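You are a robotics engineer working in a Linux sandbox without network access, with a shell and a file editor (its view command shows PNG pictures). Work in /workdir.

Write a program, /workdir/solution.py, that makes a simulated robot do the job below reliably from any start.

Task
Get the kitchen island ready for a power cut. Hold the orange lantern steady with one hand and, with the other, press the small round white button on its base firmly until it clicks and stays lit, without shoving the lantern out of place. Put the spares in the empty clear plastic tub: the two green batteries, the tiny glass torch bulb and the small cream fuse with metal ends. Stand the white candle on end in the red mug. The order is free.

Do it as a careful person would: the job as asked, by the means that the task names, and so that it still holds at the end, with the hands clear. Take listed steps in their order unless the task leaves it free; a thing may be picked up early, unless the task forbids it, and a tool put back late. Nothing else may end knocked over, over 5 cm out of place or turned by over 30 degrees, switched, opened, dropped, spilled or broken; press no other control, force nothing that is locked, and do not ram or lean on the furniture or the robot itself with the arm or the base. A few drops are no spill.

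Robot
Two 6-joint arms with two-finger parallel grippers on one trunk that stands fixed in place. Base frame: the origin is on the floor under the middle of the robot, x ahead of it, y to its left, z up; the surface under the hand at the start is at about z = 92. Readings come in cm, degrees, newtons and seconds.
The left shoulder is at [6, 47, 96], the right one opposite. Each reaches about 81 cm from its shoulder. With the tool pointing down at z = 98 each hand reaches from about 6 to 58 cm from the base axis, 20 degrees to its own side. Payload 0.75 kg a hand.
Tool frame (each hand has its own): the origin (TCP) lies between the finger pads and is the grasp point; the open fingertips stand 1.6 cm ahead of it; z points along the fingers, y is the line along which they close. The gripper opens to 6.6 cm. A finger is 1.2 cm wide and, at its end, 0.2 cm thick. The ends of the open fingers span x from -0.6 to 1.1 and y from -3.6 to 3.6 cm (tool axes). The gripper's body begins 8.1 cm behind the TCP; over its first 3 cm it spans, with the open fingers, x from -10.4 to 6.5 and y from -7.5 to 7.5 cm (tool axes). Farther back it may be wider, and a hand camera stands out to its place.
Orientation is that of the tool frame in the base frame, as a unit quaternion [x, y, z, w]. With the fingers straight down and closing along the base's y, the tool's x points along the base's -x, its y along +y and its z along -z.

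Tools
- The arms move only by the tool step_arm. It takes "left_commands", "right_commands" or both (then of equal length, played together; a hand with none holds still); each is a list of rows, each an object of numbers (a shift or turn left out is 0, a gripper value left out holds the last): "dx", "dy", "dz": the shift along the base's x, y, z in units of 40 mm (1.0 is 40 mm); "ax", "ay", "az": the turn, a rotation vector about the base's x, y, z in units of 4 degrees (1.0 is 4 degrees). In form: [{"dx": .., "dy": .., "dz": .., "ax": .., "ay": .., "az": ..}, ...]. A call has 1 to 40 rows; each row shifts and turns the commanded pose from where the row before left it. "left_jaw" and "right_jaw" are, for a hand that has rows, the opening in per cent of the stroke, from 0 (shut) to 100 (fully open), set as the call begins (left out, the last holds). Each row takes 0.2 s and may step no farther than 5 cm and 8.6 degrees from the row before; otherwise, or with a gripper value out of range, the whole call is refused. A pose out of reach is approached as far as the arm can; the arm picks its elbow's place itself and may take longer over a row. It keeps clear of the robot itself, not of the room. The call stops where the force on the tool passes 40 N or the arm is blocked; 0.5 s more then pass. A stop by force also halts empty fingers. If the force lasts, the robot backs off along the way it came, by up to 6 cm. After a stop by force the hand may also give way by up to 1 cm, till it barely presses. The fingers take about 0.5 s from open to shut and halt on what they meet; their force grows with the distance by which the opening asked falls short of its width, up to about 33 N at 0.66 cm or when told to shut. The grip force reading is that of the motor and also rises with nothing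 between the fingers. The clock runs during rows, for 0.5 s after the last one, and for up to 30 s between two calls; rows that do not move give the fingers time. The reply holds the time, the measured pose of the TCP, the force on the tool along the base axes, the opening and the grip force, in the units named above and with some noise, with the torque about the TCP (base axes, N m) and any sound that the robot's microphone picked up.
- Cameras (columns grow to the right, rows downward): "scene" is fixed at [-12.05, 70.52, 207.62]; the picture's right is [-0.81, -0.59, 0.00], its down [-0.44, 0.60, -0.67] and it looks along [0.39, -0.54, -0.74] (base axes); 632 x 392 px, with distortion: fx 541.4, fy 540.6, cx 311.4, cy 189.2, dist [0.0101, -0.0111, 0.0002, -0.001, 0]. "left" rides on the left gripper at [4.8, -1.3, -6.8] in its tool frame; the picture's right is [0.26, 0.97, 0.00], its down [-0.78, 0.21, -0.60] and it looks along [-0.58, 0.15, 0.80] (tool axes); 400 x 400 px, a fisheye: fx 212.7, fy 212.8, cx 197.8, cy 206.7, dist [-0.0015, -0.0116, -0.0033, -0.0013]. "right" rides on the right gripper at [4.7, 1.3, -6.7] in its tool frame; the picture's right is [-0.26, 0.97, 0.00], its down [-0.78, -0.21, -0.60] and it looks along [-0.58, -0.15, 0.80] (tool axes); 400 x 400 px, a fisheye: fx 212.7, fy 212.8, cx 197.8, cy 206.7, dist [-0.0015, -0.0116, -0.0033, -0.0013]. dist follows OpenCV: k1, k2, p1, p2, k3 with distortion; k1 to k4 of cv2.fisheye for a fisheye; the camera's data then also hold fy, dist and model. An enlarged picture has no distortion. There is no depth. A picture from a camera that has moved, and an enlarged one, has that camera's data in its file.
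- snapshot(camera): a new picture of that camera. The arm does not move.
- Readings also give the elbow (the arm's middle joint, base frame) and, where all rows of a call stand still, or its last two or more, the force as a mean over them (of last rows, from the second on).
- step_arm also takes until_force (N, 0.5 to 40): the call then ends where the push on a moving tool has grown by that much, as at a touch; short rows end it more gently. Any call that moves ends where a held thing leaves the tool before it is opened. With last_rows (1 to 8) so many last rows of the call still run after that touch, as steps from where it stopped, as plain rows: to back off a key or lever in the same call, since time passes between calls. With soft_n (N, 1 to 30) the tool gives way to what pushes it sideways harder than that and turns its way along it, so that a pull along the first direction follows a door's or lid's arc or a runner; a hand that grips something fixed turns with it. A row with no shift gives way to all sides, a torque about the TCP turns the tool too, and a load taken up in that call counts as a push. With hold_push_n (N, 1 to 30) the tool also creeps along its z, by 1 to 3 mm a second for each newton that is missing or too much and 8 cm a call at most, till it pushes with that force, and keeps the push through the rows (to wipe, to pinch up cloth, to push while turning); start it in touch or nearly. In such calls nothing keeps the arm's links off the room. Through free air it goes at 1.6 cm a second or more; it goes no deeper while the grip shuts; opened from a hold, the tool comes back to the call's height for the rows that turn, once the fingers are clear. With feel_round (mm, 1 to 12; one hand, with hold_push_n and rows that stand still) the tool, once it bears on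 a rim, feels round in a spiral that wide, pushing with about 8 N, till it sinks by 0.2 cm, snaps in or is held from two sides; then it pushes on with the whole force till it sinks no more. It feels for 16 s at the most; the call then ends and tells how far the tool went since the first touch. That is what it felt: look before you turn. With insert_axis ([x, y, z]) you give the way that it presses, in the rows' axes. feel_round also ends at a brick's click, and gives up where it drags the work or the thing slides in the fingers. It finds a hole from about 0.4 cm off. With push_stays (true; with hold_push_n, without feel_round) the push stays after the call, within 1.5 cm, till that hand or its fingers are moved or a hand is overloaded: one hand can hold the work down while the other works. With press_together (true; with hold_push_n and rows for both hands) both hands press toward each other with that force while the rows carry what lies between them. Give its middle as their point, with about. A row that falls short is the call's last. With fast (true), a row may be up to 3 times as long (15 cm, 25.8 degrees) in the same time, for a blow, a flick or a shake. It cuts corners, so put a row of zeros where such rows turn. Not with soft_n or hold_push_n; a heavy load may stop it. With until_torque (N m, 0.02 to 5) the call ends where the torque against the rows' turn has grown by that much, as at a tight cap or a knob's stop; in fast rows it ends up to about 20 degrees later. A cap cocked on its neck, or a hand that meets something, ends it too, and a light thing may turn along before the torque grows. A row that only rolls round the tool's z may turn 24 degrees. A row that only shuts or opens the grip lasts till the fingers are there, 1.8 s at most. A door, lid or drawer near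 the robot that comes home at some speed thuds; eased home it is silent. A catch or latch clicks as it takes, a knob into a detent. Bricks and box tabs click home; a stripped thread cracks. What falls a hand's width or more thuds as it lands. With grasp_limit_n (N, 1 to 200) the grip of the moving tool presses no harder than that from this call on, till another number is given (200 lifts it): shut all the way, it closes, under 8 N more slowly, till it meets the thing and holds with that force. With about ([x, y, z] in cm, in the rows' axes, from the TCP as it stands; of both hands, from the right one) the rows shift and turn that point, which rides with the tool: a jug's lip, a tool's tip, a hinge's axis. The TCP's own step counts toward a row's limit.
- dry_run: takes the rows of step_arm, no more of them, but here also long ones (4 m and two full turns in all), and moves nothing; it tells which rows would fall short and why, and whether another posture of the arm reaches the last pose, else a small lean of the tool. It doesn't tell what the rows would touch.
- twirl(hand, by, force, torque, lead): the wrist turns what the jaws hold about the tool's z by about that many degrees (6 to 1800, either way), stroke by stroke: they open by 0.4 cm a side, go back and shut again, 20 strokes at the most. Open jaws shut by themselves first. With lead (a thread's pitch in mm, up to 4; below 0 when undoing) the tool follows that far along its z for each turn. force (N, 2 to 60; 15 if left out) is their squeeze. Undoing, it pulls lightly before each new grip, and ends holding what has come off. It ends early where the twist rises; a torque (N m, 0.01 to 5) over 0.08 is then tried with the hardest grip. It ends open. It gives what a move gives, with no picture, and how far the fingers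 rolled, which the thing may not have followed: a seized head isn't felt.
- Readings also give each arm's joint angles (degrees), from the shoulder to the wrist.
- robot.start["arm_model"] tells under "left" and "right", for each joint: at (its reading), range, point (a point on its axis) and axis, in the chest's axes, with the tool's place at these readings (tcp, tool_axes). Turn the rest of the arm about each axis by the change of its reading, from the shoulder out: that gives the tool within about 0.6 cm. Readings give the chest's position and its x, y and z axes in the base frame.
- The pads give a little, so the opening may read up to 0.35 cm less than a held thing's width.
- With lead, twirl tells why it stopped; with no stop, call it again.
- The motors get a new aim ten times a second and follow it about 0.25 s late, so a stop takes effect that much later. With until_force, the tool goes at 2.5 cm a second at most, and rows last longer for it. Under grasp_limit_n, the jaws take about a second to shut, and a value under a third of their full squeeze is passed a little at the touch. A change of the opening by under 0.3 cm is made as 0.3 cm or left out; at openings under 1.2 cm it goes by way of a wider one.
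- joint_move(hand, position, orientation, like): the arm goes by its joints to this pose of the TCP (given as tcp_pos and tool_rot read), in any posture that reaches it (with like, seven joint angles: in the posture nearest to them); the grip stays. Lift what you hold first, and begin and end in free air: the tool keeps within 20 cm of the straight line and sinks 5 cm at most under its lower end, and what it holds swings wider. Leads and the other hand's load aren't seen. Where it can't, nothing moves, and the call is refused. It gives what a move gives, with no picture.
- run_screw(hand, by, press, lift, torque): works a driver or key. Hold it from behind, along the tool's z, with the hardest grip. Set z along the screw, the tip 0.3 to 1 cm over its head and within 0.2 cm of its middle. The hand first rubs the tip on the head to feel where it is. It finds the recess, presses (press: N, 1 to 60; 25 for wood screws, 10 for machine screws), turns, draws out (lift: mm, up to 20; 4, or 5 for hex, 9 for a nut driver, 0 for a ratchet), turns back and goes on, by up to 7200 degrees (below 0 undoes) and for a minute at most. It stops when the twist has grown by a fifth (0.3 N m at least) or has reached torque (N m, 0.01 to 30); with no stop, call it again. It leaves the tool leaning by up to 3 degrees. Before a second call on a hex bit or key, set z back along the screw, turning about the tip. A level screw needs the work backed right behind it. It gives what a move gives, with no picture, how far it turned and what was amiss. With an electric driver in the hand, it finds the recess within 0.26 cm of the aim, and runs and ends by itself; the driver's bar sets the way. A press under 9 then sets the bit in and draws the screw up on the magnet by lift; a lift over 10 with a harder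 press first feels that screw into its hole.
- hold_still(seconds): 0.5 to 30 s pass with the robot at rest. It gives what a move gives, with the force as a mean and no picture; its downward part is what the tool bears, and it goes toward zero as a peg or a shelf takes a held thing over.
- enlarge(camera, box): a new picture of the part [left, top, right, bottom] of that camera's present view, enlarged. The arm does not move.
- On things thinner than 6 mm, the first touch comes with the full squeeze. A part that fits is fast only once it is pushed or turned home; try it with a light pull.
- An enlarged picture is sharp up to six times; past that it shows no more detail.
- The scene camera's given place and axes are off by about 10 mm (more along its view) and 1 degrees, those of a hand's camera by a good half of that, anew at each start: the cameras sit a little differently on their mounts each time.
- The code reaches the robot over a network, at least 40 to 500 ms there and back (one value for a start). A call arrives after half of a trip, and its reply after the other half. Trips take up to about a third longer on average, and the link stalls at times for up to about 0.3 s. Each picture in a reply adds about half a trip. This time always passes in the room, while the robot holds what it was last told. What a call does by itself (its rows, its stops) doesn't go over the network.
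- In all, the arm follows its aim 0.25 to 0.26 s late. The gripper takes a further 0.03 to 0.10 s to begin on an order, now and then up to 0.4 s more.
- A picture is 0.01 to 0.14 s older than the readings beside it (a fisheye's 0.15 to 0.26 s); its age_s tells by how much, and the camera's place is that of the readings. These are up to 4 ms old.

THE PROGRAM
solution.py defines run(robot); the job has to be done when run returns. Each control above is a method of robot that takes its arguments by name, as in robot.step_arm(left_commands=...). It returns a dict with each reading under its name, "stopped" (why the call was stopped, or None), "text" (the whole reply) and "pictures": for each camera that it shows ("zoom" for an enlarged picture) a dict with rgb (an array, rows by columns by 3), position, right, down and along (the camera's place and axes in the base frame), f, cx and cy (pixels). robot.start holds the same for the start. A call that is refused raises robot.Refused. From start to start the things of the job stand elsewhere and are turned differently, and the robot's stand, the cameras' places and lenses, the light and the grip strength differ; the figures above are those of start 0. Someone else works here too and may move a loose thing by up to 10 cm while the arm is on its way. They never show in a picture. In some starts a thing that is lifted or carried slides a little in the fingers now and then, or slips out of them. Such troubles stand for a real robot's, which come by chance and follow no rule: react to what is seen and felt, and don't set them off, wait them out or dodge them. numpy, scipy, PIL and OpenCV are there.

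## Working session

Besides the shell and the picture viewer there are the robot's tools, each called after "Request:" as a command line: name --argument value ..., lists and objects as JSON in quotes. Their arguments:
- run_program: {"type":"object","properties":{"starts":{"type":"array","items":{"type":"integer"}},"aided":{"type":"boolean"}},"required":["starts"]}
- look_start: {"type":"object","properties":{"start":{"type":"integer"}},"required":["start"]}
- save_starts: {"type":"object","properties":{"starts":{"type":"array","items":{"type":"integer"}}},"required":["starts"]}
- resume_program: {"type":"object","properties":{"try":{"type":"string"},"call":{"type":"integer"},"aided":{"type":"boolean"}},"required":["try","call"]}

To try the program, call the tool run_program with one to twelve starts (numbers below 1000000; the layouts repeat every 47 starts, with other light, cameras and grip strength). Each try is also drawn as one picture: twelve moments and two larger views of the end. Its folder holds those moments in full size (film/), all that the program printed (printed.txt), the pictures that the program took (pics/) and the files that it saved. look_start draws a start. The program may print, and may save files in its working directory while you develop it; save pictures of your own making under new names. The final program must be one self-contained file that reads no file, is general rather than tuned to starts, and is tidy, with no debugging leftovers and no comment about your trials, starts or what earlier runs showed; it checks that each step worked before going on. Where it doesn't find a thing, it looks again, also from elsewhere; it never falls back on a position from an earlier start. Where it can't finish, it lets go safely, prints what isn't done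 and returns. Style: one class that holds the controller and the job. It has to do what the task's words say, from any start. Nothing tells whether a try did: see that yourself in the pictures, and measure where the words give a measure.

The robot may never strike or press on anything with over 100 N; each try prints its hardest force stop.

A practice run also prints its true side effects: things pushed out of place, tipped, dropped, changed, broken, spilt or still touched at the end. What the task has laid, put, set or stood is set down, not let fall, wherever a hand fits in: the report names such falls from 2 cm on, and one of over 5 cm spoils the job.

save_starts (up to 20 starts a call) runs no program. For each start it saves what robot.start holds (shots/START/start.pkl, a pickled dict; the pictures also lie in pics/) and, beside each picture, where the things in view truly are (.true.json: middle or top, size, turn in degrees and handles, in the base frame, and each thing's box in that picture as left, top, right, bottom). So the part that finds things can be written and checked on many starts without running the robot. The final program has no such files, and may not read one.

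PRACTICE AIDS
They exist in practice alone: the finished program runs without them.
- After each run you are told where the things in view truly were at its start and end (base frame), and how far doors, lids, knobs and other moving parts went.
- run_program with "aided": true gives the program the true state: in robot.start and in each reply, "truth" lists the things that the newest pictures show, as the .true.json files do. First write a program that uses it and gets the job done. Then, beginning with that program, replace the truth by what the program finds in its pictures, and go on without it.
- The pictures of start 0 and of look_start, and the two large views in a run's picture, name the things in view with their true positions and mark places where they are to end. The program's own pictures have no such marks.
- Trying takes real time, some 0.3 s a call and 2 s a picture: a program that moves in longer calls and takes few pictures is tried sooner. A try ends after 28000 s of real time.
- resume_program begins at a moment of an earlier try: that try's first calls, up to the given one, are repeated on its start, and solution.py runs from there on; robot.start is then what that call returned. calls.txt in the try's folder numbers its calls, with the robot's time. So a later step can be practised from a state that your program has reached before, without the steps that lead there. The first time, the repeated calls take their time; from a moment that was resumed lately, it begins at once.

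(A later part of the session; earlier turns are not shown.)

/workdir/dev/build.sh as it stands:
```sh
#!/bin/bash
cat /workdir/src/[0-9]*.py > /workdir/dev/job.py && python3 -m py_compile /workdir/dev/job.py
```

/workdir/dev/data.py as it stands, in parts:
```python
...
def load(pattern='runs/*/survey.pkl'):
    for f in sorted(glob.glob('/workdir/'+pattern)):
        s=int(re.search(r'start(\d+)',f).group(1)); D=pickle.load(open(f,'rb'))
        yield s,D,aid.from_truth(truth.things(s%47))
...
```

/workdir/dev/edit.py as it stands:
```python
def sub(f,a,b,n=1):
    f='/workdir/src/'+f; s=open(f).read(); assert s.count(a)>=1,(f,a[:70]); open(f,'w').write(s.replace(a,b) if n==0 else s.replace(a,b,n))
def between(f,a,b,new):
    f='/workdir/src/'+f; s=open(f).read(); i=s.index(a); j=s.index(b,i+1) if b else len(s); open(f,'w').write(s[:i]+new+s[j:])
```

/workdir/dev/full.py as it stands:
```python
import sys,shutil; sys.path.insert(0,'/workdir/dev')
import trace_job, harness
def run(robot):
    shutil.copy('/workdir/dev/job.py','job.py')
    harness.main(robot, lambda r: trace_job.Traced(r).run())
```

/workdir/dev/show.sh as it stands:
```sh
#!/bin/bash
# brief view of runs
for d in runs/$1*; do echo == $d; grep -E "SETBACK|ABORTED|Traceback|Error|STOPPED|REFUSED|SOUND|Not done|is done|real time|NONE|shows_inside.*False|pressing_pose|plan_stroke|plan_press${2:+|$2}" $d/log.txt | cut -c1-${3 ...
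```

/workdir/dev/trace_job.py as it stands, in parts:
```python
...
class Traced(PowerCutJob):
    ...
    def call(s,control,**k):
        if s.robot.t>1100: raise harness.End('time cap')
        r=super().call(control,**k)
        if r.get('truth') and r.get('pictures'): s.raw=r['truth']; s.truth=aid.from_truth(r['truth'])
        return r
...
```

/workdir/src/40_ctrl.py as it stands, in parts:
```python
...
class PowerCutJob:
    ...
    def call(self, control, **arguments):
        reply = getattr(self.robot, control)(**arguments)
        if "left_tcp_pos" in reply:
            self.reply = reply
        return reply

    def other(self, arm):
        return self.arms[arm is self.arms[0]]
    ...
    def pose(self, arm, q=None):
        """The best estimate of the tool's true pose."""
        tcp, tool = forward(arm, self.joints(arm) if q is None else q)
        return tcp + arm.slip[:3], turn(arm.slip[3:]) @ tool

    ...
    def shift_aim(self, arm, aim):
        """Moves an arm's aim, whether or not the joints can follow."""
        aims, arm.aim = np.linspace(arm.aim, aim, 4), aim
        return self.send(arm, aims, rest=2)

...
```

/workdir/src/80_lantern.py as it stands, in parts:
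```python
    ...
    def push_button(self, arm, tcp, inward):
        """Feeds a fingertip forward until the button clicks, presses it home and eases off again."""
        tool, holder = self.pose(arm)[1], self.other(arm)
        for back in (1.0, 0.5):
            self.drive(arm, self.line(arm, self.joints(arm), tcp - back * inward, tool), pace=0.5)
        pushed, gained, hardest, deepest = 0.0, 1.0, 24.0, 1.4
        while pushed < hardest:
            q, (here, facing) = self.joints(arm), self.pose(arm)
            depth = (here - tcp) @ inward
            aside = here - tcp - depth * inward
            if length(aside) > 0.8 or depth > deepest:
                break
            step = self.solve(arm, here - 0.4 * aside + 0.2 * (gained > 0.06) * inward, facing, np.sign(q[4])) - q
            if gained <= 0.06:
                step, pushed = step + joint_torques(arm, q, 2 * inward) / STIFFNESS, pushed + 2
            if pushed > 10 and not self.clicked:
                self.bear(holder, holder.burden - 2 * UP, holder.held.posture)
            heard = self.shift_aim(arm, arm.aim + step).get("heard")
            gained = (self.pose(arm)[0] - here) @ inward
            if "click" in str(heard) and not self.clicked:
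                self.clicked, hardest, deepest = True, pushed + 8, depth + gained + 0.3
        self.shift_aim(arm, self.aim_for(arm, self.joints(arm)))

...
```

Request:
run_program --starts '[29,9,10,13]' --aided true

```text
start 29: the program ran to its end; ended at 147 s after 81 calls; force stops 0; side effects: none; picture: runs/023_start29/film.png
truly, at the start (base frame, cm): wind-up lantern middle [62.1, -1.6, 105.4], turned -35.0 degrees; lantern switch middle [58.4, -6.8, 96.5], slid to -0.0 (shut 0.0, open 0.4); torch battery middle [60.5, 31.7, 95.0], turned -155.0 degrees; food tub middle [65.0, 19.8, 95.5], turned -89.0 degrees; torch battery middle [54.2, 30.9, 95.0], turned -57.0 degrees; torch bulb middle [46.4, 17.7, 92.6], turned -55.0 degrees; cartridge fuse middle [47.4, 10.0, 92.7], turned 64.0 degrees; household candle middle [52.2, -24.9, 93.0], turned 20.0 degrees; red mug middle [58.8, -43.6, 96.5], turned -72.0 degrees
truly, at the end (base frame, cm): wind-up lantern middle [62.0, -1.4, 105.4], turned -36.0 degrees; lantern switch middle [58.3, -6.6, 96.5], slid to -0.0 (shut 0.0, open 0.4); torch battery middle [60.5, 31.7, 95.0], turned -155.0 degrees; food tub middle [65.0, 19.8, 95.5], turned -89.0 degrees; torch battery middle [54.2, 30.9, 95.0], turned -57.0 degrees; torch bulb middle [46.4, 17.7, 92.6], turned -55.0 degrees; cartridge fuse middle [47.4, 10.0, 92.7], turned 64.0 degrees; household candle middle [52.2, -24.9, 93.0], turned 20.0 degrees; red mug middle [58.8, -43.6, 96.5], turned -72.0 degrees
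truly, parts that move: lantern switch slides from 0 (shut) to 4 (open) mm: -0 at the start, -0 to 4 on the way, -0 at the end; island bowl cupboard right drawer slides from 0 (shut) to 300 (open) mm: 0 at the start, 0 to 0 on the way, 0 at the end; lantern crank turns from 0 (shut) to 360 (open) degrees: 0 at the start, 0 to 0.1 on the way, 0.1 at the end; island gadget cupboard left drawer slides from 0 (shut) to 300 (open) mm: 0 at the start, 0 to 0 on the way, 0 at the end

start 9: the program ran to its end; ended at 142 s after 91 calls; force stops 0; side effects: none; picture: runs/023_start9/film.png
truly, at the start (base frame, cm): wind-up lantern middle [57.8, -8.6, 105.4], turned 4.0 degrees; lantern switch middle [58.2, -14.9, 96.5], slid to -0.0 (shut 0.0, open 0.4); torch battery middle [56.4, 30.4, 95.0], turned 172.0 degrees; food tub middle [62.9, 18.5, 95.5], turned -1.0 degrees; torch battery middle [52.5, 42.9, 95.0], turned -72.0 degrees; torch bulb middle [52.1, 25.0, 92.6], turned 25.0 degrees; cartridge fuse middle [42.5, 34.1, 92.7], turned 49.0 degrees; household candle middle [46.7, -6.8, 93.0], turned -177.0 degrees; red mug middle [44.4, -31.7, 96.5], turned -165.0 degrees
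truly, at the end (base frame, cm): wind-up lantern middle [57.7, -8.7, 105.4], turned 2.0 degrees; lantern switch middle [57.9, -15.0, 96.5], slid to -0.0 (shut 0.0, open 0.4); torch battery middle [56.4, 30.4, 95.0], turned 172.0 degrees; food tub middle [62.9, 18.5, 95.5], turned -1.0 degrees; torch battery middle [52.5, 42.9, 95.0], turned -72.0 degrees; torch bulb middle [52.1, 25.0, 92.6], turned 25.0 degrees; cartridge fuse middle [42.5, 34.1, 92.7], turned 49.0 degrees; household candle middle [46.7, -6.8, 93.0], turned -177.0 degrees; red mug middle [44.4, -31.7, 96.5], turned -165.0 degrees
truly, parts that move: lantern switch slides from 0 (shut) to 4 (open) mm: -0 at the start, -0 to 4 on the way, -0 at the end; lantern crank turns from 0 (shut) to 360 (open) degrees: 0 at the start, 0 to 0 on the way, -0 at the end; island gadget cupboard right drawer slides from 0 (shut) to 300 (open) mm: 0 at the start, 0 to 0 on the way, 0 at the end; island gadget cupboard left drawer slides from 0 (shut) to 300 (open) mm: 0 at the start, 0 to 0 on the way, 0 at the end

start 10: the program ran to its end; ended at 178 s after 83 calls; force stops 0; side effects: none; picture: runs/023_start10/film.png
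truly, at the start (base frame, cm): wind-up lantern middle [50.5, -12.4, 105.4], turned -44.0 degrees; lantern switch middle [46.1, -17.0, 96.5], slid to -0.0 (shut 0.0, open 0.4); torch battery middle [37.8, 12.8, 95.0], turned -16.0 degrees; food tub middle [54.1, 6.0, 95.5], turned -24.0 degrees; torch battery middle [58.7, 25.6, 95.0], turned 49.0 degrees; torch bulb middle [40.1, 0.0, 92.6], turned -32.0 degrees; cartridge fuse middle [36.1, 6.2, 92.7], turned 3.0 degrees; household candle middle [39.0, -17.7, 93.0], turned -4.0 degrees; red mug middle [50.7, -40.6, 96.5], turned -53.0 degrees; sugar cane stick middle [64.2, 43.0, 93.4], turned -176.0 degrees; sugar cane stick middle [67.8, 43.0, 93.4], turned -4.0 degrees; lantern crank middle [56.9, -18.6, 95.5], turned to 0.0 degrees (shut 0.0, open 360.0); juice glass middle [67.0, -33.0, 96.8], turned 90.0 degrees
truly, at the end (base frame, cm): wind-up lantern middle [50.6, -12.2, 105.4], turned -43.0 degrees; lantern switch middle [46.2, -16.9, 96.5], slid to -0.0 (shut 0.0, open 0.4); torch battery middle [37.8, 12.8, 95.0], turned -16.0 degrees; food tub middle [54.1, 6.0, 95.5], turned -24.0 degrees; torch battery middle [58.7, 25.6, 95.0], turned 49.0 degrees; torch bulb middle [40.1, 0.0, 92.6], turned -32.0 degrees; cartridge fuse middle [36.1, 6.2, 92.7], turned 3.0 degrees; household candle middle [39.0, -17.7, 93.0], turned -4.0 degrees; red mug middle [50.7, -40.6, 96.5], turned -53.0 degrees
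truly, parts that move: lantern switch slides from 0 (shut) to 4 (open) mm: -0 at the start, -0 to 4 on the way, -0 at the end; lantern crank turns from 0 (shut) to 360 (open) degrees: 0 at the start, -0.1 to 0 on the way, -0.1 at the end; island bowl cupboard left drawer slides from 0 (shut) to 300 (open) mm: 0 at the start, 0 to 0 on the way, 0 at the end; cane mill crank turns from 0 (shut) to 360 (open) degrees: -0 at the start, -0 to -0 on the way, -0 at the end; island bowl cupboard right drawer slides from 0 (shut) to 300 (open) mm: 0 at the start, 0 to 0 on the way, 0 at the end

start 13: the program ran to its end; ended at 180 s after 91 calls; force stops 0; side effects: none; picture: runs/023_start13/film.png
truly, at the start (base frame, cm): wind-up lantern middle [49.5, -10.9, 105.4], turned -70.0 degrees; lantern switch middle [43.5, -13.0, 96.5], slid to -0.0 (shut 0.0, open 0.4); torch battery middle [37.6, 32.5, 95.0], turned -79.0 degrees; food tub middle [51.7, 20.5, 95.5], turned -87.0 degrees; torch battery middle [42.8, 38.4, 95.0], turned -156.0 degrees; torch bulb middle [34.9, 4.7, 92.6], turned 41.0 degrees; cartridge fuse middle [33.2, 24.8, 92.7], turned 88.0 degrees; household candle middle [33.9, -15.1, 93.0], turned -14.0 degrees; red mug middle [41.0, -34.0, 96.5], turned -57.0 degrees; lantern crank middle [52.5, -19.3, 95.5], turned to 0.0 degrees (shut 0.0, open 360.0); island gadget cupboard right drawer middle [46.8, -51.7, 76.8], slid to 0.0 (shut 0.0, open 30.0); fried plantain piece middle [67.6, -38.4, 93.9], turned 90.0 degrees
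truly, at the end (base frame, cm): wind-up lantern middle [48.9, -10.5, 105.4], turned -63.0 degrees; lantern switch middle [43.2, -13.4, 96.5], slid to -0.0 (shut 0.0, open 0.4); torch battery middle [37.6, 32.5, 95.0], turned -79.0 degrees; food tub middle [51.7, 20.5, 95.5], turned -87.0 degrees; torch battery middle [42.8, 38.4, 95.0], turned -156.0 degrees; torch bulb middle [34.9, 4.7, 92.6], turned 41.0 degrees; cartridge fuse middle [33.2, 24.8, 92.7], turned 88.0 degrees; household candle middle [33.9, -15.1, 93.0], turned -14.0 degrees; red mug middle [41.0, -34.0, 96.5], turned -57.0 degrees; juice glass middle [62.0, 40.0, 96.8], turned 90.0 degrees; sugar cane stick middle [59.2, 58.0, 93.4], turned -176.0 degrees
truly, parts that move: lantern switch slides from 0 (shut) to 4 (open) mm: -0 at the start, -0 to 4 on the way, -0 at the end; lantern crank turns from 0 (shut) to 360 (open) degrees: 0 at the start, -0.3 to 0 on the way, -0.3 at the end; island gadget cupboard right drawer slides from 0 (shut) to 300 (open) mm: 0 at the start, 0 to 0 on the way, 0 at the end; island bowl cupboard right drawer slides from 0 (shut) to 300 (open) mm: 0 at the start, 0 to 0 on the way, 0 at the end; island gadget cupboard left drawer slides from 0 (shut) to 300 (open) mm: 0 at the start, 0 to 0 on the way, 0 at the end
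```

```bash
cd /workdir; bash dev/show.sh 023 "push |bear|find_button|jaw (left|right) 0 " 190
```

```text
== runs/023_start10
  30     71s  plan_press right 3.8 push [ 0.42 -0.33  0.85] q [ 22.  -3. 134.  98.  30. 121.] hold z [0.97 0.02 0.23] q [ -59.   34.   66.  147.   28. -147.]
  30     71s  pressing_pose lantern(50.1,-13.2,0.0,-44) -> lantern(50.1,-13.2,0.0,-44)
  31     71s  plan_press right 3.8 push [ 0.39 -0.33  0.86] q [ 22.  -4. 135. 103.  29. 116.] hold z [ 0.98 -0.01  0.21] q [ -58.   34.   66.  147.   25. -147.]
  32     79s  jaw right 0 -> 0.0 F 14.5 tip [ 23.31 -47.04  25.52] z [ 0.33 -0.   -0.95] q [ -0. -41. 100.   0. 102.   0.]
  39     96s   jaw left 0 -> 0.98 F 21.2 tip [ 48.32 -11.01  24.93] z [ 0.7  -0.68  0.21] q [ -58.   34.   66.  147.   25. -147.]
  45    110s  bear [ -0.  -0. -12.] moved [ 0.43 -0.18 -1.31] F [ 3.36 -2.08 19.13] [([50.4, -12.4, 105.4], -43.0, 0), -0.0]
  50    116s  find_button [-0.2   0.27 -0.01] [([50.4, -12.4, 105.4], -43.0, 0), -0.0]
  53    122s    push [-0.11 -0.41 -0.02] F [ -2. -12.   2.] heard None 
   SOUND 54 heard click
  55    124s    push [-0.01 -0.14 -0.11] F [ -4. -14.   1.] heard click [([50.4, -12.4, 105.4], -43.0, 0), 0.24]
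  57    127s    push [ 0.03  0.02 -0.11] F [ -2. -15.   1.] heard None [([50.4, -12.4, 105.4], -43.0, 0), 0.4]
  59    129s    push [ 0.1   0.07 -0.28] F [ -2. -21.   1.] heard None [([50.4, -12.4, 105.4], -43.0, 0), 0.4]
  61    132s    push [ 0.07  0.08 -0.31] F [ -2. -17.  -1.] heard None [([50.4, -12.4, 105.4], -43.0, 0), 0.4]
  63    135s    push [ 0.    0.1  -0.34] F [ -1. -20.  -2.] heard None [([50.4, -12.3, 105.4], -43.0, 0), 0.4]
  65    138s    push [ 0.05  0.22 -0.2 ] F [ -0. -15.   0.] heard None [([50.5, -12.3, 105.4], -43.0, 0), 0.4]
  67    140s    push [ 0.02  0.19 -0.35] F [ -2. -14.   2.] heard None [([50.6, -12.2, 105.4], -43.0, 0), 0.4]
  72    148s  bear [0. 0. 0.] moved [-0.02 -0.03  0.  ] F [ 2.78 -5.82 -5.36] [([50.6, -12.2, 105.4], -43.0, 0), -0.0]
real time 371 cpu 23
== runs/023_start13
  32     73s  plan_press right 3.8 push [ 0.45 -0.29  0.84] q [ 59.   1. 127. -89.  31. -33.] hold z [0.93 0.02 0.37] q [ -46.   34.   72. -150.   44.  -31.]
  32     73s  pressing_pose lantern(49.3,-10.5,0.0,-69) -> lantern(49.3,-10.5,0.0,-69)
  34     73s  plan_press right 3.7 push [0.44 0.37 0.82] q [  63.    4.  122.  -77.   43. -130.] hold z [0.97 0.05 0.23] q [ -46.   30.   74. -143.   34.  143.]
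  35     84s  jaw right 0 -> 0.0 F 25.9 tip [ 12.84 -65.9   26.8 ] z [ 0.12 -0.33 -0.94] q [-70. -37.  96.  -0. 100.   4.]
  46    103s   jaw left 0 -> 0.97 F 32.7 tip [47.44 -8.13 24.88] z [ 0.41 -0.88  0.24] q [ -48.   29.   76. -148.   33.  148.]
  53    120s  bear [ -0.  -0. -12.] moved [ 0.63  0.54 -0.19] F [-0.6   9.43 17.95] [([48.8, -10.5, 105.5], -62.0, 0), -0.0]
  60    127s  find_button [ 0.35 -0.33 -0.37] [([48.8, -10.5, 105.4], -63.0, 0), -0.0]
  63    132s    push [ 0.04 -0.39 -0.07] F [  6. -11.   1.] heard None 
  64    134s    push [-0.06 -0.24 -0.09] F [  7. -13.   1.] heard None 
   SOUND 65 heard click
  66    136s    push [-0.08 -0.15 -0.05] F [  7. -13.   1.] heard click [([48.9, -10.5, 105.4], -63.0, 0), 0.22]
  68    138s    push [-0.19  0.07 -0.05] F [  8. -15.   1.] heard None [([48.9, -10.5, 105.4], -63.0, 0), 0.4]
  70    140s    push [-0.2   0.12 -0.15] F [  6. -17.   2.] heard None [([48.9, -10.5, 105.4], -63.0, 0), 0.4]
  72    142s    push [-0.22  0.16 -0.2 ] F [  5. -18.   1.] heard None [([48.9, -10.5, 105.4], -63.0, 0), 0.4]
  74    144s    push [-0.43  0.09 -0.48] F [  7. -12.   1.] heard None [([48.9, -10.5, 105.4], -63.0, 0), 0.19]
  79    150s  bear [0. 0. 0.] moved [-0.17 -0.07  0.06] F [ 15.35 -16.59   2.13] [([48.9, -10.5, 105.4], -63.0, 0), -0.0]
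real time 390 cpu 28
== runs/023_start29
  29     67s  plan_press right 4.3 push [ 0.49 -0.27  0.83] q [ 26.  25.  91.  68.  31. 138.] hold z [0.95 0.16 0.26] q [-46.  36.  65. 144.  33.  38.]
  29     67s  pressing_pose lantern(62.4,-2.0,0.0,-37) -> lantern(62.4,-2.0,0.0,-37)
  30     67s  plan_press right 4.3 push [ 0.48 -0.31  0.82] q [ 28.  24.  92.  62.  27. 143.] hold z [0.97 0.19 0.16] q [-47.  35.  64. 130.  28.  50.]
  31     72s  jaw right 0 -> 0.0 F 16.4 tip [ 27.28 -45.52  24.37] z [ 0.36 -0.01 -0.93] q [  8. -37. 101.  -4.  95.   8.]
  39     89s   jaw left 0 -> 1.04 F 21.6 tip [59.84  0.08 24.66] z [ 0.89 -0.42  0.17] q [-47.  34.  65. 129.  29.  52.]
  45    100s  bear [ -0.  -0. -12.] moved [ 0.01 -0.28 -1.23] F [ 2.62 -3.93 19.21] [([61.9, -1.5, 105.4], -36.0, 0), -0.0]
  51    104s  find_button [-0.16  0.01  0.18] [([61.9, -1.5, 105.4], -36.0, 0), -0.0]
  54    108s    push [-0.05 -0.37 -0.08] F [ -8. -20.  -0.] heard None 
   SOUND 55 heard click
  56    110s    push [ 0.09 -0.18 -0.01] F [ -7. -22.  -0.] heard click [([61.9, -1.5, 105.4], -36.0, 0), 0.25]
  58    112s    push [ 0.11 -0.08 -0.06] F [ -7. -22.  -0.] heard None [([61.9, -1.5, 105.4], -36.0, 0), 0.34]
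  60    113s    push [ 0.18  0.02 -0.23] F [ -8. -27.  -0.] heard None [([61.9, -1.5, 105.4], -36.0, 0), 0.4]
  62    115s    push [ 0.28  0.18 -0.22] F [ -8. -28.  -0.] heard None [([62.0, -1.4, 105.4], -36.0, 0), 0.4]
  64    117s    push [ 0.43  0.15 -0.35] F [ -6. -18.   2.] heard None [([62.0, -1.4, 105.4], -36.0, 0), 0.4]
  69    122s  bear [0. 0. 0.] moved [ 0.05 -0.01 -0.04] F [-10.2    9.54  -9.37] [([62.1, -1.4, 105.4], -36.0, 0), -0.0]
real time 313 cpu 25
== runs/023_start9
  30     56s  plan_press right 5.8 push [0.02 0.47 0.88] q [  8.  35.  77.  73.  65. -43.] hold z [ 0.72 -0.65  0.25] q [ -53.   43.   52.  143.   24. -145.]
  30     56s  pressing_pose lantern(58.0,-8.9,0.0,3) -> lantern(58.0,-8.9,0.0,3)
  31     56s  plan_press right 5.9 push [-0.01  0.45  0.89] q [  8.  36.  77.  73.  66. -46.] hold z [ 0.79 -0.57  0.23] q [ -56.   45.   48.  126.   28. -125.]
  32     61s  jaw right 0 -> 0.0 F 17.8 tip [ 26.45 -46.89  26.63] z [ 0.34  0.01 -0.94] q [ -1. -35.  95.   1. 100.  -1.]
  41     77s   jaw left 0 -> 1.09 F 23.3 tip [55.24 -9.54 24.76] z [ 0.82 -0.52  0.24] q [ -55.   44.   49.  128.   28. -127.]
  47     88s  bear [ -0.  -0. -12.] moved [-0.01 -0.15 -0.58] F [-0.62  1.83 20.61] [([57.7, -8.7, 105.4], 2.0, 0), -0.0]
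  52     91s  find_button [-0.72  0.2   0.12] [([57.7, -8.7, 105.4], 2.0, 0), -0.0]
  55     95s    push [ 0.02 -0.31 -0.02] F [-14.  -4.   2.] heard None 
  56     96s    push [-0.   -0.14  0.  ] F [-16.  -4.   1.] heard None 
  57     98s    push [ 0.15 -0.12  0.07] F [-15.  -5.   2.] heard None 
  58    100s    push [ 0.19 -0.02  0.05] F [ 2. -3.  3.] heard None 
  59    101s    push [0.22 0.04 0.  ] F [ 5. -3.  4.] heard None 
   SOUND 60 heard click
  61    103s    push [0.19 0.12 0.01] F [ 8. -2.  4.] heard click [([57.7, -8.7, 105.4], 2.0, 0), 0.23]
  63    104s    push [ 0.1   0.18 -0.13] F [10. -3.  3.] heard None [([57.7, -8.7, 105.4], 2.0, 0), 0.27]
  65    106s    push [-0.03  0.32 -0.3 ] F [ 1. -5.  0.] heard None [([57.7, -8.7, 105.4], 2.0, 0), 0.4]
  67    108s    push [-0.03  0.33 -0.31] F [-7. -9. -1.] heard None [([57.7, -8.7, 105.4], 2.0, 0), 0.4]
  69    110s    push [-0.03  0.34 -0.29] F [-9. -9.  0.] heard None [([57.7, -8.7, 105.4], 2.0, 0), 0.4]
  71    111s    push [-0.03  0.33 -0.27] F [ 5. -7. -0.] heard None [([57.7, -8.7, 105.4], 2.0, 0), 0.4]
  73    113s    push [-0.08  0.34 -0.23] F [ -9. -10.  -2.] heard None [([57.7, -8.7, 105.4], 2.0, 0), 0.4]
  75    115s    push [ 0.21  0.17 -0.26] F [-3. -5.  2.] heard None [([57.7, -8.7, 105.4], 2.0, 0), 0.24]
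  80    120s  bear [0. 0. 0.] moved [-0.04 -0.01 -0.01] F [ 13.23 -15.7    0.27] [([57.7, -8.7, 105.4], 2.0, 0), -0.0]
real time 314 cpu 21
```

```bash
cd /workdir; PYTHONPATH=dev python3 - <<'E'
from edit import sub, between
sub('40_ctrl.py','''            self.reply = reply
        return reply
''','''            self.reply = reply
        self.clicked = self.clicked or "click" in str(reply.get("heard"))
        return reply
''')
sub('80_lantern.py','''        pushed, gained, hardest, deepest = 0.0, 1.0, 24.0, 1.4
        while pushed < hardest:
''','''        pushed, gained, deepest, steps = 0.0, 1.0, 1.4, 30
        while steps and (self.clicked or pushed < 24):
''')
sub('80_lantern.py','''            heard = self.shift_aim(arm, arm.aim + step).get("heard")
            gained = (self.pose(arm)[0] - here) @ inward
            if "click" in str(heard) and not self.clicked:
                self.clicked, hardest, deepest = True, pushed + 8, depth + gained + 0.3
''','''            self.shift_aim(arm, arm.aim + step)
            gained, steps = (self.pose(arm)[0] - here) @ inward, steps - 1
            if self.clicked:
                deepest, steps = min(deepest, depth + gained + 0.3), min(steps, 3)
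''')
E
bash dev/build.sh; cp dev/full.py solution.py; sed -i 's/s.robot.t>1100/s.robot.t>1500/' dev/trace_job.py
```

```text
(no output)
```

Request:
run_program --starts '[55,16,49,52,14,17,76,21]' --aided true

```text
start 55: the program ran to its end; ended at 486 s after 256 calls; force stops 0; side effects: none; picture: runs/024_start55/film.png
truly, at the start (base frame, cm): wind-up lantern middle [54.9, -1.0, 105.4], turned 3.0 degrees; lantern switch middle [55.2, -7.3, 96.5], slid to -0.0 (shut 0.0, open 0.4); torch battery middle [49.9, 42.7, 95.0], turned -66.0 degrees; food tub middle [50.8, 26.7, 95.5], turned 107.0 degrees; torch battery middle [64.7, 34.6, 95.0], turned -62.0 degrees; torch bulb middle [41.1, 14.8, 92.6], turned 75.0 degrees; cartridge fuse middle [51.5, 15.4, 92.7], turned 1.0 degrees; household candle middle [49.5, -25.9, 93.0], turned 16.0 degrees; red mug middle [61.8, -34.1, 96.5], turned 53.0 degrees
truly, at the end (base frame, cm): wind-up lantern middle [54.9, -0.6, 105.4], turned -3.0 degrees; lantern switch middle [54.6, -7.0, 96.5], slid to -0.0 (shut 0.0, open 0.4); torch battery middle [50.1, 29.5, 95.4], turned -67.0 degrees; food tub middle [50.9, 26.6, 95.5], turned 107.0 degrees; torch battery middle [53.0, 26.0, 95.4], turned -86.0 degrees; torch bulb middle [49.9, 23.1, 93.0], turned -79.0 degrees; cartridge fuse middle [47.4, 27.1, 93.1], turned 14.0 degrees; household candle middle [60.4, -35.9, 100.6], turned -11.0 degrees; red mug middle [61.8, -34.1, 96.5], turned 53.0 degrees
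truly, parts that move: lantern switch slides from 0 (shut) to 4 (open) mm: -0 at the start, -0 to 4 on the way, -0 at the end; lantern crank turns from 0 (shut) to 360 (open) degrees: 0 at the start, 0 to 0.1 on the way, 0.1 at the end; island gadget cupboard right drawer slides from 0 (shut) to 300 (open) mm: 0 at the start, 0 to 0 on the way, 0 at the end; island gadget cupboard left drawer slides from 0 (shut) to 300 (open) mm: 0 at the start, 0 to 0 on the way, 0 at the end; island bowl cupboard right drawer slides from 0 (shut) to 300 (open) mm: 0 at the start, 0 to 0 on the way, 0 at the end

start 16: the program ran to its end; ended at 576 s after 280 calls; force stops 0; side effects: none; picture: runs/024_start16/film.png
truly, at the start (base frame, cm): wind-up lantern middle [53.0, -19.8, 105.4], turned 109.0 degrees; torch battery middle [39.4, 24.9, 95.0], turned 71.0 degrees; food tub middle [57.6, 6.1, 95.5], turned 88.0 degrees; torch battery middle [48.1, 11.6, 95.0], turned 90.0 degrees; torch bulb middle [46.9, -8.8, 92.6], turned -136.0 degrees; cartridge fuse middle [46.1, 2.2, 92.7], turned -55.0 degrees; household candle middle [37.9, -23.4, 93.0], turned 176.0 degrees; red mug middle [54.0, -37.4, 96.5], turned -177.0 degrees; sugar cane stick middle [64.2, 43.0, 93.4], turned -176.0 degrees
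truly, at the end (base frame, cm): wind-up lantern middle [52.5, -19.2, 105.4], turned 111.0 degrees; lantern switch middle [58.4, -16.9, 96.5], slid to -0.0 (shut 0.0, open 0.4); torch battery middle [59.9, 7.7, 95.4], turned 29.0 degrees; food tub middle [57.6, 6.2, 95.5], turned 88.0 degrees; torch battery middle [56.0, 7.7, 95.4], turned 50.0 degrees; torch bulb middle [61.1, 3.8, 93.0], turned -131.0 degrees; cartridge fuse middle [59.3, 2.8, 93.1], turned -118.0 degrees; household candle middle [56.1, -37.4, 100.6], turned -106.0 degrees; red mug middle [54.0, -37.4, 96.5], turned -177.0 degrees
truly, parts that move: lantern switch slides from 0 (shut) to 4 (open) mm: -0 at the start, -0 to 4 on the way, -0 at the end; island bowl cupboard left drawer slides from 0 (shut) to 300 (open) mm: 0 at the start, 0 to 0 on the way, 0 at the end; island bowl cupboard right drawer slides from 0 (shut) to 300 (open) mm: 0 at the start, 0 to 0 on the way, 0 at the end; lantern crank turns from 0 (shut) to 360 (open) degrees: 0 at the start, 0 to 0 on the way, -0 at the end; island gadget cupboard left drawer slides from 0 (shut) to 300 (open) mm: 0 at the start, 0 to 0 on the way, 0 at the end

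start 49: the program ran to its end; ended at 596 s after 341 calls; force stops 0; side effects: none; picture: runs/024_start49/film.png
truly, at the start (base frame, cm): wind-up lantern middle [48.9, -12.1, 105.4], turned 57.0 degrees; lantern switch middle [54.2, -15.5, 96.5], slid to -0.0 (shut 0.0, open 0.4); torch battery middle [37.4, 9.3, 95.0], turned 55.0 degrees; food tub middle [51.9, 11.5, 95.5], turned -15.0 degrees; torch battery middle [46.3, 26.6, 95.0], turned 151.0 degrees; torch bulb middle [32.5, 3.8, 92.6], turned 120.0 degrees; cartridge fuse middle [35.8, 25.5, 92.7], turned 93.0 degrees; household candle middle [36.0, -22.0, 93.0], turned 180.0 degrees; red mug middle [43.0, -38.3, 96.5], turned -28.0 degrees; sugar cane stick middle [59.2, 48.0, 93.4], turned -176.0 degrees; sugar cane stick middle [62.8, 48.0, 93.4], turned -4.0 degrees; juice glass middle [62.0, 30.0, 96.8], turned 90.0 degrees; juice glass middle [62.0, -28.0, 96.8], turned 90.0 degrees; sugar cane stick middle [66.8, 48.0, 93.4], turned -4.0 degrees; fried plantain piece middle [67.6, -48.4, 93.9], turned 90.0 degrees; fried plantain piece middle [67.6, -43.6, 93.9], turned 90.0 degrees
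truly, at the end (base frame, cm): wind-up lantern middle [48.3, -12.0, 105.4], turned 59.0 degrees; lantern switch middle [53.7, -15.3, 96.5], slid to -0.0 (shut 0.0, open 0.4); torch battery middle [54.9, 13.8, 95.4], turned 70.0 degrees; food tub middle [52.1, 11.8, 95.5], turned -14.0 degrees; torch battery middle [49.0, 13.4, 95.4], turned 137.0 degrees; torch bulb middle [54.5, 10.8, 93.0], turned 76.0 degrees; household candle middle [41.5, -37.6, 100.6], turned -141.0 degrees; red mug middle [43.0, -38.3, 96.5], turned -28.0 degrees; sugar cane stick middle [59.2, 48.0, 93.4], turned -176.0 degrees
truly, parts that move: lantern switch slides from 0 (shut) to 4 (open) mm: -0 at the start, -0 to 4 on the way, -0 at the end; island gadget cupboard right drawer slides from 0 (shut) to 300 (open) mm: 0 at the start, 0 to 0 on the way, 0 at the end; island bowl cupboard left drawer slides from 0 (shut) to 300 (open) mm: 0 at the start, 0 to 0 on the way, 0 at the end; cane mill crank turns from 0 (shut) to 360 (open) degrees: -0 at the start, -0 to -0 on the way, -0 at the end; lantern crank turns from 0 (shut) to 360 (open) degrees: 0 at the start, -0.1 to 0 on the way, -0.1 at the end; island bowl cupboard right drawer slides from 0 (shut) to 300 (open) mm: 0 at the start, 0 to 0 on the way, 0 at the end; citrus press lever turns from 0 (shut) to 80 (open) degrees: -0 at the start, -0 to -0 on the way, -0 at the end

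start 52: the program ran to its end; ended at 413 s after 245 calls; force stops 0; side effects: none; picture: runs/024_start52/film.png
truly, at the start (base frame, cm): wind-up lantern middle [50.2, 7.1, 105.4], turned -100.0 degrees; lantern switch middle [43.9, 8.2, 96.5], slid to -0.0 (shut 0.0, open 0.4); torch battery middle [39.3, 42.9, 95.0], turned 106.0 degrees; food tub middle [54.6, 30.9, 95.5], turned 1.0 degrees; torch battery middle [45.3, 43.3, 95.0], turned 118.0 degrees; torch bulb middle [57.2, 17.9, 92.6], turned -115.0 degrees; cartridge fuse middle [38.2, 34.9, 92.7], turned -45.0 degrees; household candle middle [38.7, -11.3, 93.0], turned -155.0 degrees; red mug middle [44.6, -29.8, 96.5], turned -123.0 degrees; island gadget cupboard right drawer middle [51.8, -46.6, 76.8], slid to 0.0 (shut 0.0, open 30.0); lantern crank middle [48.7, -1.7, 95.5], turned to 0.0 degrees (shut 0.0, open 360.0)
truly, at the end (base frame, cm): wind-up lantern middle [50.2, 7.1, 105.4], turned -100.0 degrees; lantern switch middle [44.0, 8.2, 96.5], slid to -0.0 (shut 0.0, open 0.4); torch battery middle [54.6, 27.6, 95.4], turned 93.0 degrees; food tub middle [55.0, 30.1, 95.5], turned -2.0 degrees; torch battery middle [54.2, 32.1, 95.4], turned 105.0 degrees; torch bulb middle [57.8, 27.0, 93.0], turned -34.0 degrees; cartridge fuse middle [57.5, 32.5, 93.1], turned -21.0 degrees; household candle middle [45.6, -28.4, 100.6], turned -142.0 degrees; red mug middle [44.6, -29.8, 96.5], turned -123.0 degrees
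truly, parts that move: lantern switch slides from 0 (shut) to 4 (open) mm: -0 at the start, -0 to 4 on the way, -0 at the end; island gadget cupboard right drawer slides from 0 (shut) to 300 (open) mm: 0 at the start, 0 to 0 on the way, 0 at the end; lantern crank turns from 0 (shut) to 360 (open) degrees: 0 at the start, 0 to 0 on the way, 0 at the end; island gadget cupboard left drawer slides from 0 (shut) to 300 (open) mm: 0 at the start, 0 to 0 on the way, 0 at the end; island bowl cupboard right drawer slides from 0 (shut) to 300 (open) mm: 0 at the start, 0 to 0 on the way, 0 at the end

start 14: the program ran to its end; ended at 572 s after 304 calls; force stops 0; side effects: none; picture: runs/024_start14/film.png
truly, at the start (base frame, cm): wind-up lantern middle [58.0, -26.7, 105.4], turned 176.0 degrees; lantern switch middle [58.5, -20.3, 96.5], slid to -0.0 (shut 0.0, open 0.4); torch battery middle [49.9, 19.1, 95.0], turned 27.0 degrees; food tub middle [46.5, -9.9, 95.5], turned -105.0 degrees; torch battery middle [46.4, 26.1, 95.0], turned -146.0 degrees; torch bulb middle [38.8, 0.4, 92.6], turned 2.0 degrees; cartridge fuse middle [44.9, 10.8, 92.7], turned -89.0 degrees; household candle middle [35.1, -44.7, 93.0], turned 150.0 degrees; red mug middle [51.9, -56.5, 96.5], turned -94.0 degrees; lantern crank middle [49.1, -26.0, 95.5], turned to 0.0 degrees (shut 0.0, open 360.0); sugar cane stick middle [59.2, 38.0, 93.4], turned -175.0 degrees; sugar cane stick middle [62.8, 38.0, 93.4], turned -4.0 degrees; juice glass middle [65.0, 60.0, 96.8], turned 90.0 degrees; juice glass middle [63.0, -15.0, 96.8], turned 90.0 degrees
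truly, at the end (base frame, cm): wind-up lantern middle [58.4, -26.9, 105.4], turned 175.0 degrees; lantern switch middle [59.0, -20.6, 96.5], slid to -0.0 (shut 0.0, open 0.4); torch battery middle [44.3, -8.0, 95.9], turned -46.0 degrees; food tub middle [47.0, -9.8, 95.5], turned -107.0 degrees; torch battery middle [45.0, -11.6, 95.4], turned -136.0 degrees; cartridge fuse middle [50.1, -7.0, 93.1], turned -86.0 degrees; household candle middle [52.6, -54.8, 100.6], turned 120.0 degrees; red mug middle [51.9, -56.5, 96.5], turned -94.0 degrees; lantern crank middle [49.6, -26.1, 95.5], turned to 0.0 degrees (shut 0.0, open 360.0); sugar cane stick middle [59.2, 38.0, 93.4], turned -175.0 degrees; juice glass middle [62.0, -38.0, 96.8], turned 90.0 degrees
truly, parts that move: lantern switch slides from 0 (shut) to 4 (open) mm: -0 at the start, -0 to 4 on the way, -0 at the end; lantern crank turns from 0 (shut) to 360 (open) degrees: 0 at the start, 0 to 0 on the way, 0 at the end; island bowl cupboard left drawer slides from 0 (shut) to 300 (open) mm: 0 at the start, 0 to 0 on the way, 0 at the end; island bowl cupboard right drawer slides from 0 (shut) to 300 (open) mm: 0 at the start, 0 to 0 on the way, 0 at the end; island gadget cupboard left drawer slides from 0 (shut) to 300 (open) mm: 0 at the start, 0 to 0 on the way, 0 at the end; citrus press lever turns from 0 (shut) to 80 (open) degrees: -0 at the start, -0 to -0 on the way, -0 at the end

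start 17: the program ran to its end; ended at 495 s after 272 calls; force stops 0; side effects: none; picture: runs/024_start17/film.png
truly, at the start (base frame, cm): wind-up lantern middle [46.1, -19.3, 105.4], turned 122.0 degrees; lantern switch middle [51.5, -15.9, 96.5], slid to -0.0 (shut 0.0, open 0.4); torch battery middle [43.9, 20.1, 95.0], turned 172.0 degrees; food tub middle [52.7, 1.4, 95.5], turned 90.0 degrees; torch battery middle [36.5, 14.6, 95.0], turned -147.0 degrees; torch bulb middle [32.3, -2.2, 92.6], turned -68.0 degrees; cartridge fuse middle [39.5, 4.1, 92.7], turned -174.0 degrees; household candle middle [39.0, -39.7, 93.0], turned -178.0 degrees; red mug middle [51.2, -38.2, 96.5], turned 111.0 degrees; lantern crank middle [41.4, -11.8, 95.5], turned to 0.0 degrees (shut 0.0, open 360.0); sugar cane stick middle [59.2, 38.0, 93.4], turned -176.0 degrees; sugar cane stick middle [62.8, 38.0, 93.4], turned -4.0 degrees; juice glass middle [63.0, -15.0, 96.8], turned 90.0 degrees; juice glass middle [65.0, 60.0, 96.8], turned 90.0 degrees; juice glass middle [62.0, -38.0, 96.8], turned 90.0 degrees
truly, at the end (base frame, cm): wind-up lantern middle [45.4, -19.3, 105.4], turned 118.0 degrees; lantern switch middle [51.0, -16.3, 96.5], slid to -0.0 (shut 0.0, open 0.4); torch battery middle [50.2, -1.3, 95.4], turned 109.0 degrees; food tub middle [52.4, 1.5, 95.5], turned 91.0 degrees; torch battery middle [51.0, 3.1, 95.4], turned -147.0 degrees; torch bulb middle [54.1, -1.2, 92.9], turned 73.0 degrees; household candle middle [53.3, -41.0, 100.6], turned -127.0 degrees; red mug middle [51.2, -38.2, 96.5], turned 111.0 degrees; sugar cane stick middle [59.2, 38.0, 93.4], turned -176.0 degrees; juice glass middle [62.0, -38.0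, 96.8], turned 90.0 degrees
truly, parts that move: lantern switch slides from 0 (shut) to 4 (open) mm: -0 at the start, -0 to 4 on the way, -0 at the end; lantern crank turns from 0 (shut) to 360 (open) degrees: 0 at the start, -0.1 to 0 on the way, -0.1 at the end; island bowl cupboard left drawer slides from 0 (shut) to 300 (open) mm: 0 at the start, 0 to 0 on the way, 0 at the end; cane mill crank turns from 0 (shut) to 360 (open) degrees: -0 at the start, -0 to -0 on the way, -0 at the end; island bowl cupboard right drawer slides from 0 (shut) to 300 (open) mm: 0 at the start, 0 to 0 on the way, 0 at the end; island gadget cupboard left drawer slides from 0 (shut) to 300 (open) mm: 0 at the start, 0 to 0 on the way, 0 at the end

start 76: the program ran to its end; ended at 394 s after 250 calls; force stops 0; side effects: none; picture: runs/024_start76/film.png
truly, at the start (base frame, cm): wind-up lantern middle [62.1, -1.6, 105.4], turned -35.0 degrees; lantern switch middle [58.4, -6.8, 96.5], slid to -0.0 (shut 0.0, open 0.4); torch battery middle [60.5, 31.7, 95.0], turned -155.0 degrees; food tub middle [65.0, 19.8, 95.5], turned -89.0 degrees; torch battery middle [54.2, 30.9, 95.0], turned -57.0 degrees; torch bulb middle [46.4, 17.7, 92.6], turned -55.0 degrees; cartridge fuse middle [47.4, 10.0, 92.7], turned 64.0 degrees; household candle middle [52.2, -24.9, 93.0], turned 20.0 degrees; red mug middle [58.8, -43.6, 96.5], turned -72.0 degrees
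truly, at the end (base frame, cm): wind-up lantern middle [62.7, -1.3, 105.4], turned -42.0 degrees; lantern switch middle [58.5, -6.1, 96.5], slid to -0.0 (shut 0.0, open 0.4); torch battery middle [67.0, 22.1, 95.4], turned -157.0 degrees; food tub middle [64.7, 20.4, 95.5], turned -92.0 degrees; torch battery middle [62.3, 20.9, 95.4], turned -122.0 degrees; household candle middle [57.3, -40.7, 100.6], turned -14.0 degrees; red mug middle [58.8, -43.6, 96.5], turned -72.0 degrees
truly, parts that move: lantern switch slides from 0 (shut) to 4 (open) mm: -0 at the start, -0 to 4 on the way, -0 at the end; island bowl cupboard right drawer slides from 0 (shut) to 300 (open) mm: 0 at the start, 0 to 0 on the way, 0 at the end; lantern crank turns from 0 (shut) to 360 (open) degrees: 0 at the start, 0 to 0.1 on the way, 0.1 at the end; island gadget cupboard left drawer slides from 0 (shut) to 300 (open) mm: 0 at the start, 0 to 0 on the way, 0 at the end

start 21: the program ran to its end; ended at 678 s after 308 calls; force stops 1, the hardest at 40 N; side effects: none; picture: runs/024_start21/film.png
truly, at the start (base frame, cm): wind-up lantern middle [53.4, -14.8, 105.4], turned -4.0 degrees; lantern switch middle [53.0, -21.1, 96.5], slid to -0.0 (shut 0.0, open 0.4); torch battery middle [37.4, 13.6, 95.0], turned -105.0 degrees; food tub middle [56.4, 8.6, 95.5], turned -88.0 degrees; torch battery middle [58.2, 27.0, 95.0], turned 84.0 degrees; torch bulb middle [38.6, -4.0, 92.6], turned 132.0 degrees; cartridge fuse middle [43.7, 4.9, 92.7], turned 58.0 degrees; household candle middle [41.6, -34.8, 93.0], turned 158.0 degrees; red mug middle [54.1, -33.1, 96.5], turned 156.0 degrees; sugar cane stick middle [64.2, 43.0, 93.4], turned -175.0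 degrees
truly, at the end (base frame, cm): wind-up lantern middle [53.5, -14.9, 105.4], turned -5.0 degrees; lantern switch middle [52.9, -21.3, 96.5], slid to -0.0 (shut 0.0, open 0.4); torch battery middle [53.0, 10.3, 95.4], turned -152.0 degrees; food tub middle [56.4, 8.6, 95.5], turned -88.0 degrees; torch battery middle [55.5, 8.1, 95.4], turned 66.0 degrees; household candle middle [56.3, -33.7, 100.6], turned -98.0 degrees; red mug middle [54.1, -33.1, 96.5], turned 156.0 degrees
truly, parts that move: lantern switch slides from 0 (shut) to 4 (open) mm: -0 at the start, -0 to 4 on the way, -0 at the end; island bowl cupboard left drawer slides from 0 (shut) to 300 (open) mm: 0 at the start, 0 to 0 on the way, 0 at the end; cane mill crank turns from 0 (shut) to 360 (open) degrees: -0 at the start, -0 to -0 on the way, -0 at the end; island bowl cupboard right drawer slides from 0 (shut) to 300 (open) mm: 0 at the start, 0 to 0 on the way, 0 at the end; lantern crank turns from 0 (shut) to 360 (open) degrees: 0 at the start, 0 to 0.1 on the way, 0.1 at the end; island gadget cupboard left drawer slides from 0 (shut) to 300 (open) mm: 0 at the start, 0 to 0 on the way, 0 at the end; island gadget cupboard right drawer slides from 0 (shut) to 300 (open) mm: 0 at the start, 0 to 0 on the way, 0 at the end; citrus press lever turns from 0 (shut) to 80 (open) degrees: -0 at the start, -0 to -0 on the way, -0 at the end
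```

```bash
cd /workdir; cat > dev/verdict.py <<'E'
import sys,pickle,glob,numpy as np
for run in sorted(sum([glob.glob('/workdir/runs/'+a+'*') for a in sys.argv[1:]],[])):
    log=pickle.load(open(run+'/log.pkl','rb')); last={}; t=0
    for i,(m,k,r) in enumerate(log):
        t=r.get('time',t)
        if r.get('pictures'):
            for x in r.get('truth',[]): last[x['name']]=(x,t)
    tub=last['food tub'][0]; a=np.radians(tub['yaw']); R=np.array([[np.cos(a),-np.sin(a)],[np.sin(a),np.cos(a)]]); out=run.split('/')[-1]+f' end {t:.0f}'
    for n in('cartridge fuse','torch bulb'):
        x,tt=last[n]; d=(np.array(x['centre'][:2])-tub['centre'][:2])@R; out+=f' | {n[-4:]} {d.round(1)} z{x["centre"][2]-92:.1f} @{tt:.0f}'
    print(out)
E
python3 dev/verdict.py 024 022; bash dev/show.sh 024 | grep -v -E "plan_press|shows_inside"
```

```text
022_start12 end 538 | fuse [-1.4  3.4] z1.1 @538 | bulb [3.8 3.7] z1.0 @502
022_start15 end 461 | fuse [3.1 1.6] z1.1 @461 | bulb [2.2 3.7] z1.0 @461
022_start26 end 616 | fuse [0.1 3. ] z1.1 @574 | bulb [3.4 2.3] z1.0 @520
022_start29 end 1101 | fuse [ 4.2 -2.1] z1.1 @1096 | bulb [-4.5  0.3] z0.9 @855
022_start31 end 481 | fuse [ 3.7 -2.5] z1.1 @481 | bulb [ 1.9 -3.3] z1.0 @481
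022_start7 end 777 | fuse [-2.9  2. ] z1.1 @777 | bulb [-3.2 -3.2] z1.0 @712
024_start14 end 572 | fuse [-3.6  2.1] z1.1 @447 | bulb [-3.6 -1.8] z1.0 @447
024_start16 end 576 | fuse [-3.3 -1.8] z1.1 @576 | bulb [-2.3 -3.6] z1.0 @576
024_start17 end 495 | fuse [ 0.4 -2.1] z1.1 @458 | bulb [-2.7 -1.7] z0.9 @495
024_start21 end 677 | fuse [3.7 1.1] z1.1 @510 | bulb [2.1 3.6] z1.0 @510
024_start49 end 596 | fuse [-0.2 -2.6] z1.1 @467 | bulb [ 2.6 -0.4] z1.0 @596
024_start52 end 413 | fuse [2.4 2.5] z1.1 @413 | bulb [ 2.9 -3. ] z1.0 @413
024_start55 end 486 | fuse [1.5 3.2] z1.1 @486 | bulb [-3.1  2. ] z1.0 @486
024_start76 end 394 | fuse [3.4 0.6] z1.1 @336 | bulb [1.9 3.2] z1.0 @336
== runs/024_start14
 148    277s SETBACK the candle does not show where it was
 192    349s  pressing_pose lantern(58.2,-26.3,0.0,177) -> lantern(45.3,-23.5,0.0,243)
 193    349s  plan_stroke right 14/14 lift 2 cost 0.4 y_z 0.27
   SOUND 253 heard click
 274    504s  plan_stroke right 13/13 lift 2 cost 0.4 y_z 0.08
The job is done.
real time 1312 cpu 67
== runs/024_start16
 188    379s  pressing_pose lantern(52.9,-19.5,0.0,108) -> lantern(52.9,-19.5,0.0,207)
 189    379s  plan_stroke right 17/17 lift 0 cost 0.5 y_z 0.80
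   SOUND 236 heard click
 258    532s  plan_stroke right 15/15 lift 0 cost 0.6 y_z 0.83
The job is done.
real time 1274 cpu 87
== runs/024_start17
 180    334s  pressing_pose lantern(46.7,-19.0,0.0,124) -> lantern(46.7,-19.0,0.0,207)
 181    334s  plan_stroke right 15/15 lift 0 cost 0.5 y_z 0.55
   SOUND 226 heard click
 249    453s  plan_stroke right 15/15 lift 0 cost 0.5 y_z 0.62
The job is done.
real time 1143 cpu 78
== runs/024_start21
 182    388s  pressing_pose lantern(53.7,-14.7,0.0,-4) -> lantern(53.7,-14.7,0.0,252)
 183    388s  plan_stroke right 18/18 lift 0 cost 0.6 y_z 0.91
   STOPPED 196 stopped in row 39 (right hand): the force on the tool passed its limit at 40 N (the readings are from after the stop); the commanded po
 196    456s SETBACK the right arm was stopped: stopped in row 39 (right hand): the force on the tool passed its limit at 40 N (the readings are from 
 207    472s  pressing_pose lantern(53.7,-14.3,0.0,-106) -> lantern(53.7,-14.3,0.0,-106)
   SOUND 240 heard click
 263    577s  plan_stroke right 18/18 lift 0 cost 0.6 y_z 1.00
 286    634s  plan_stroke right 7/7 lift 0 cost 1.1 y_z -0.75
The job is done.
real time 1495 cpu 109
== runs/024_start49
 187    318s  pressing_pose lantern(48.9,-12.5,0.0,58) -> lantern(48.9,-12.5,0.0,225)
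 189    318s  plan_stroke left 1/28 lift 0 cost 20.0 y_z 1.00
 189    318s  plan_stroke right 17/28 lift 0 cost 0.8 y_z -0.92
 213    395s  plan_stroke right 13/13 lift 0 cost 0.5 y_z 0.60
   SOUND 266 heard click
 290    509s  plan_stroke right 11/28 lift 0 cost 0.7 y_z 0.25
 316    550s  plan_stroke right 17/17 lift 0 cost 0.5 y_z -0.84
The job is done.
real time 1412 cpu 113
== runs/024_start52
 188    326s  pressing_pose lantern(50.2,7.2,0.0,-102) -> lantern(50.2,7.2,0.0,-102)
   SOUND 219 heard click
The job is done.
real time 981 cpu 60
== runs/024_start55
 125    251s SETBACK the battery does not show where it was
 201    394s  pressing_pose lantern(54.4,-1.1,0.0,2) -> lantern(54.4,-1.1,0.0,2)
   SOUND 231 heard click
The job is done.
real time 1115 cpu 64
== runs/024_start76
 198    322s  pressing_pose lantern(62.6,-2.2,0.0,-36) -> lantern(62.6,-2.2,0.0,-36)
   SOUND 225 heard click
The job is done.
real time 945 cpu 54
```

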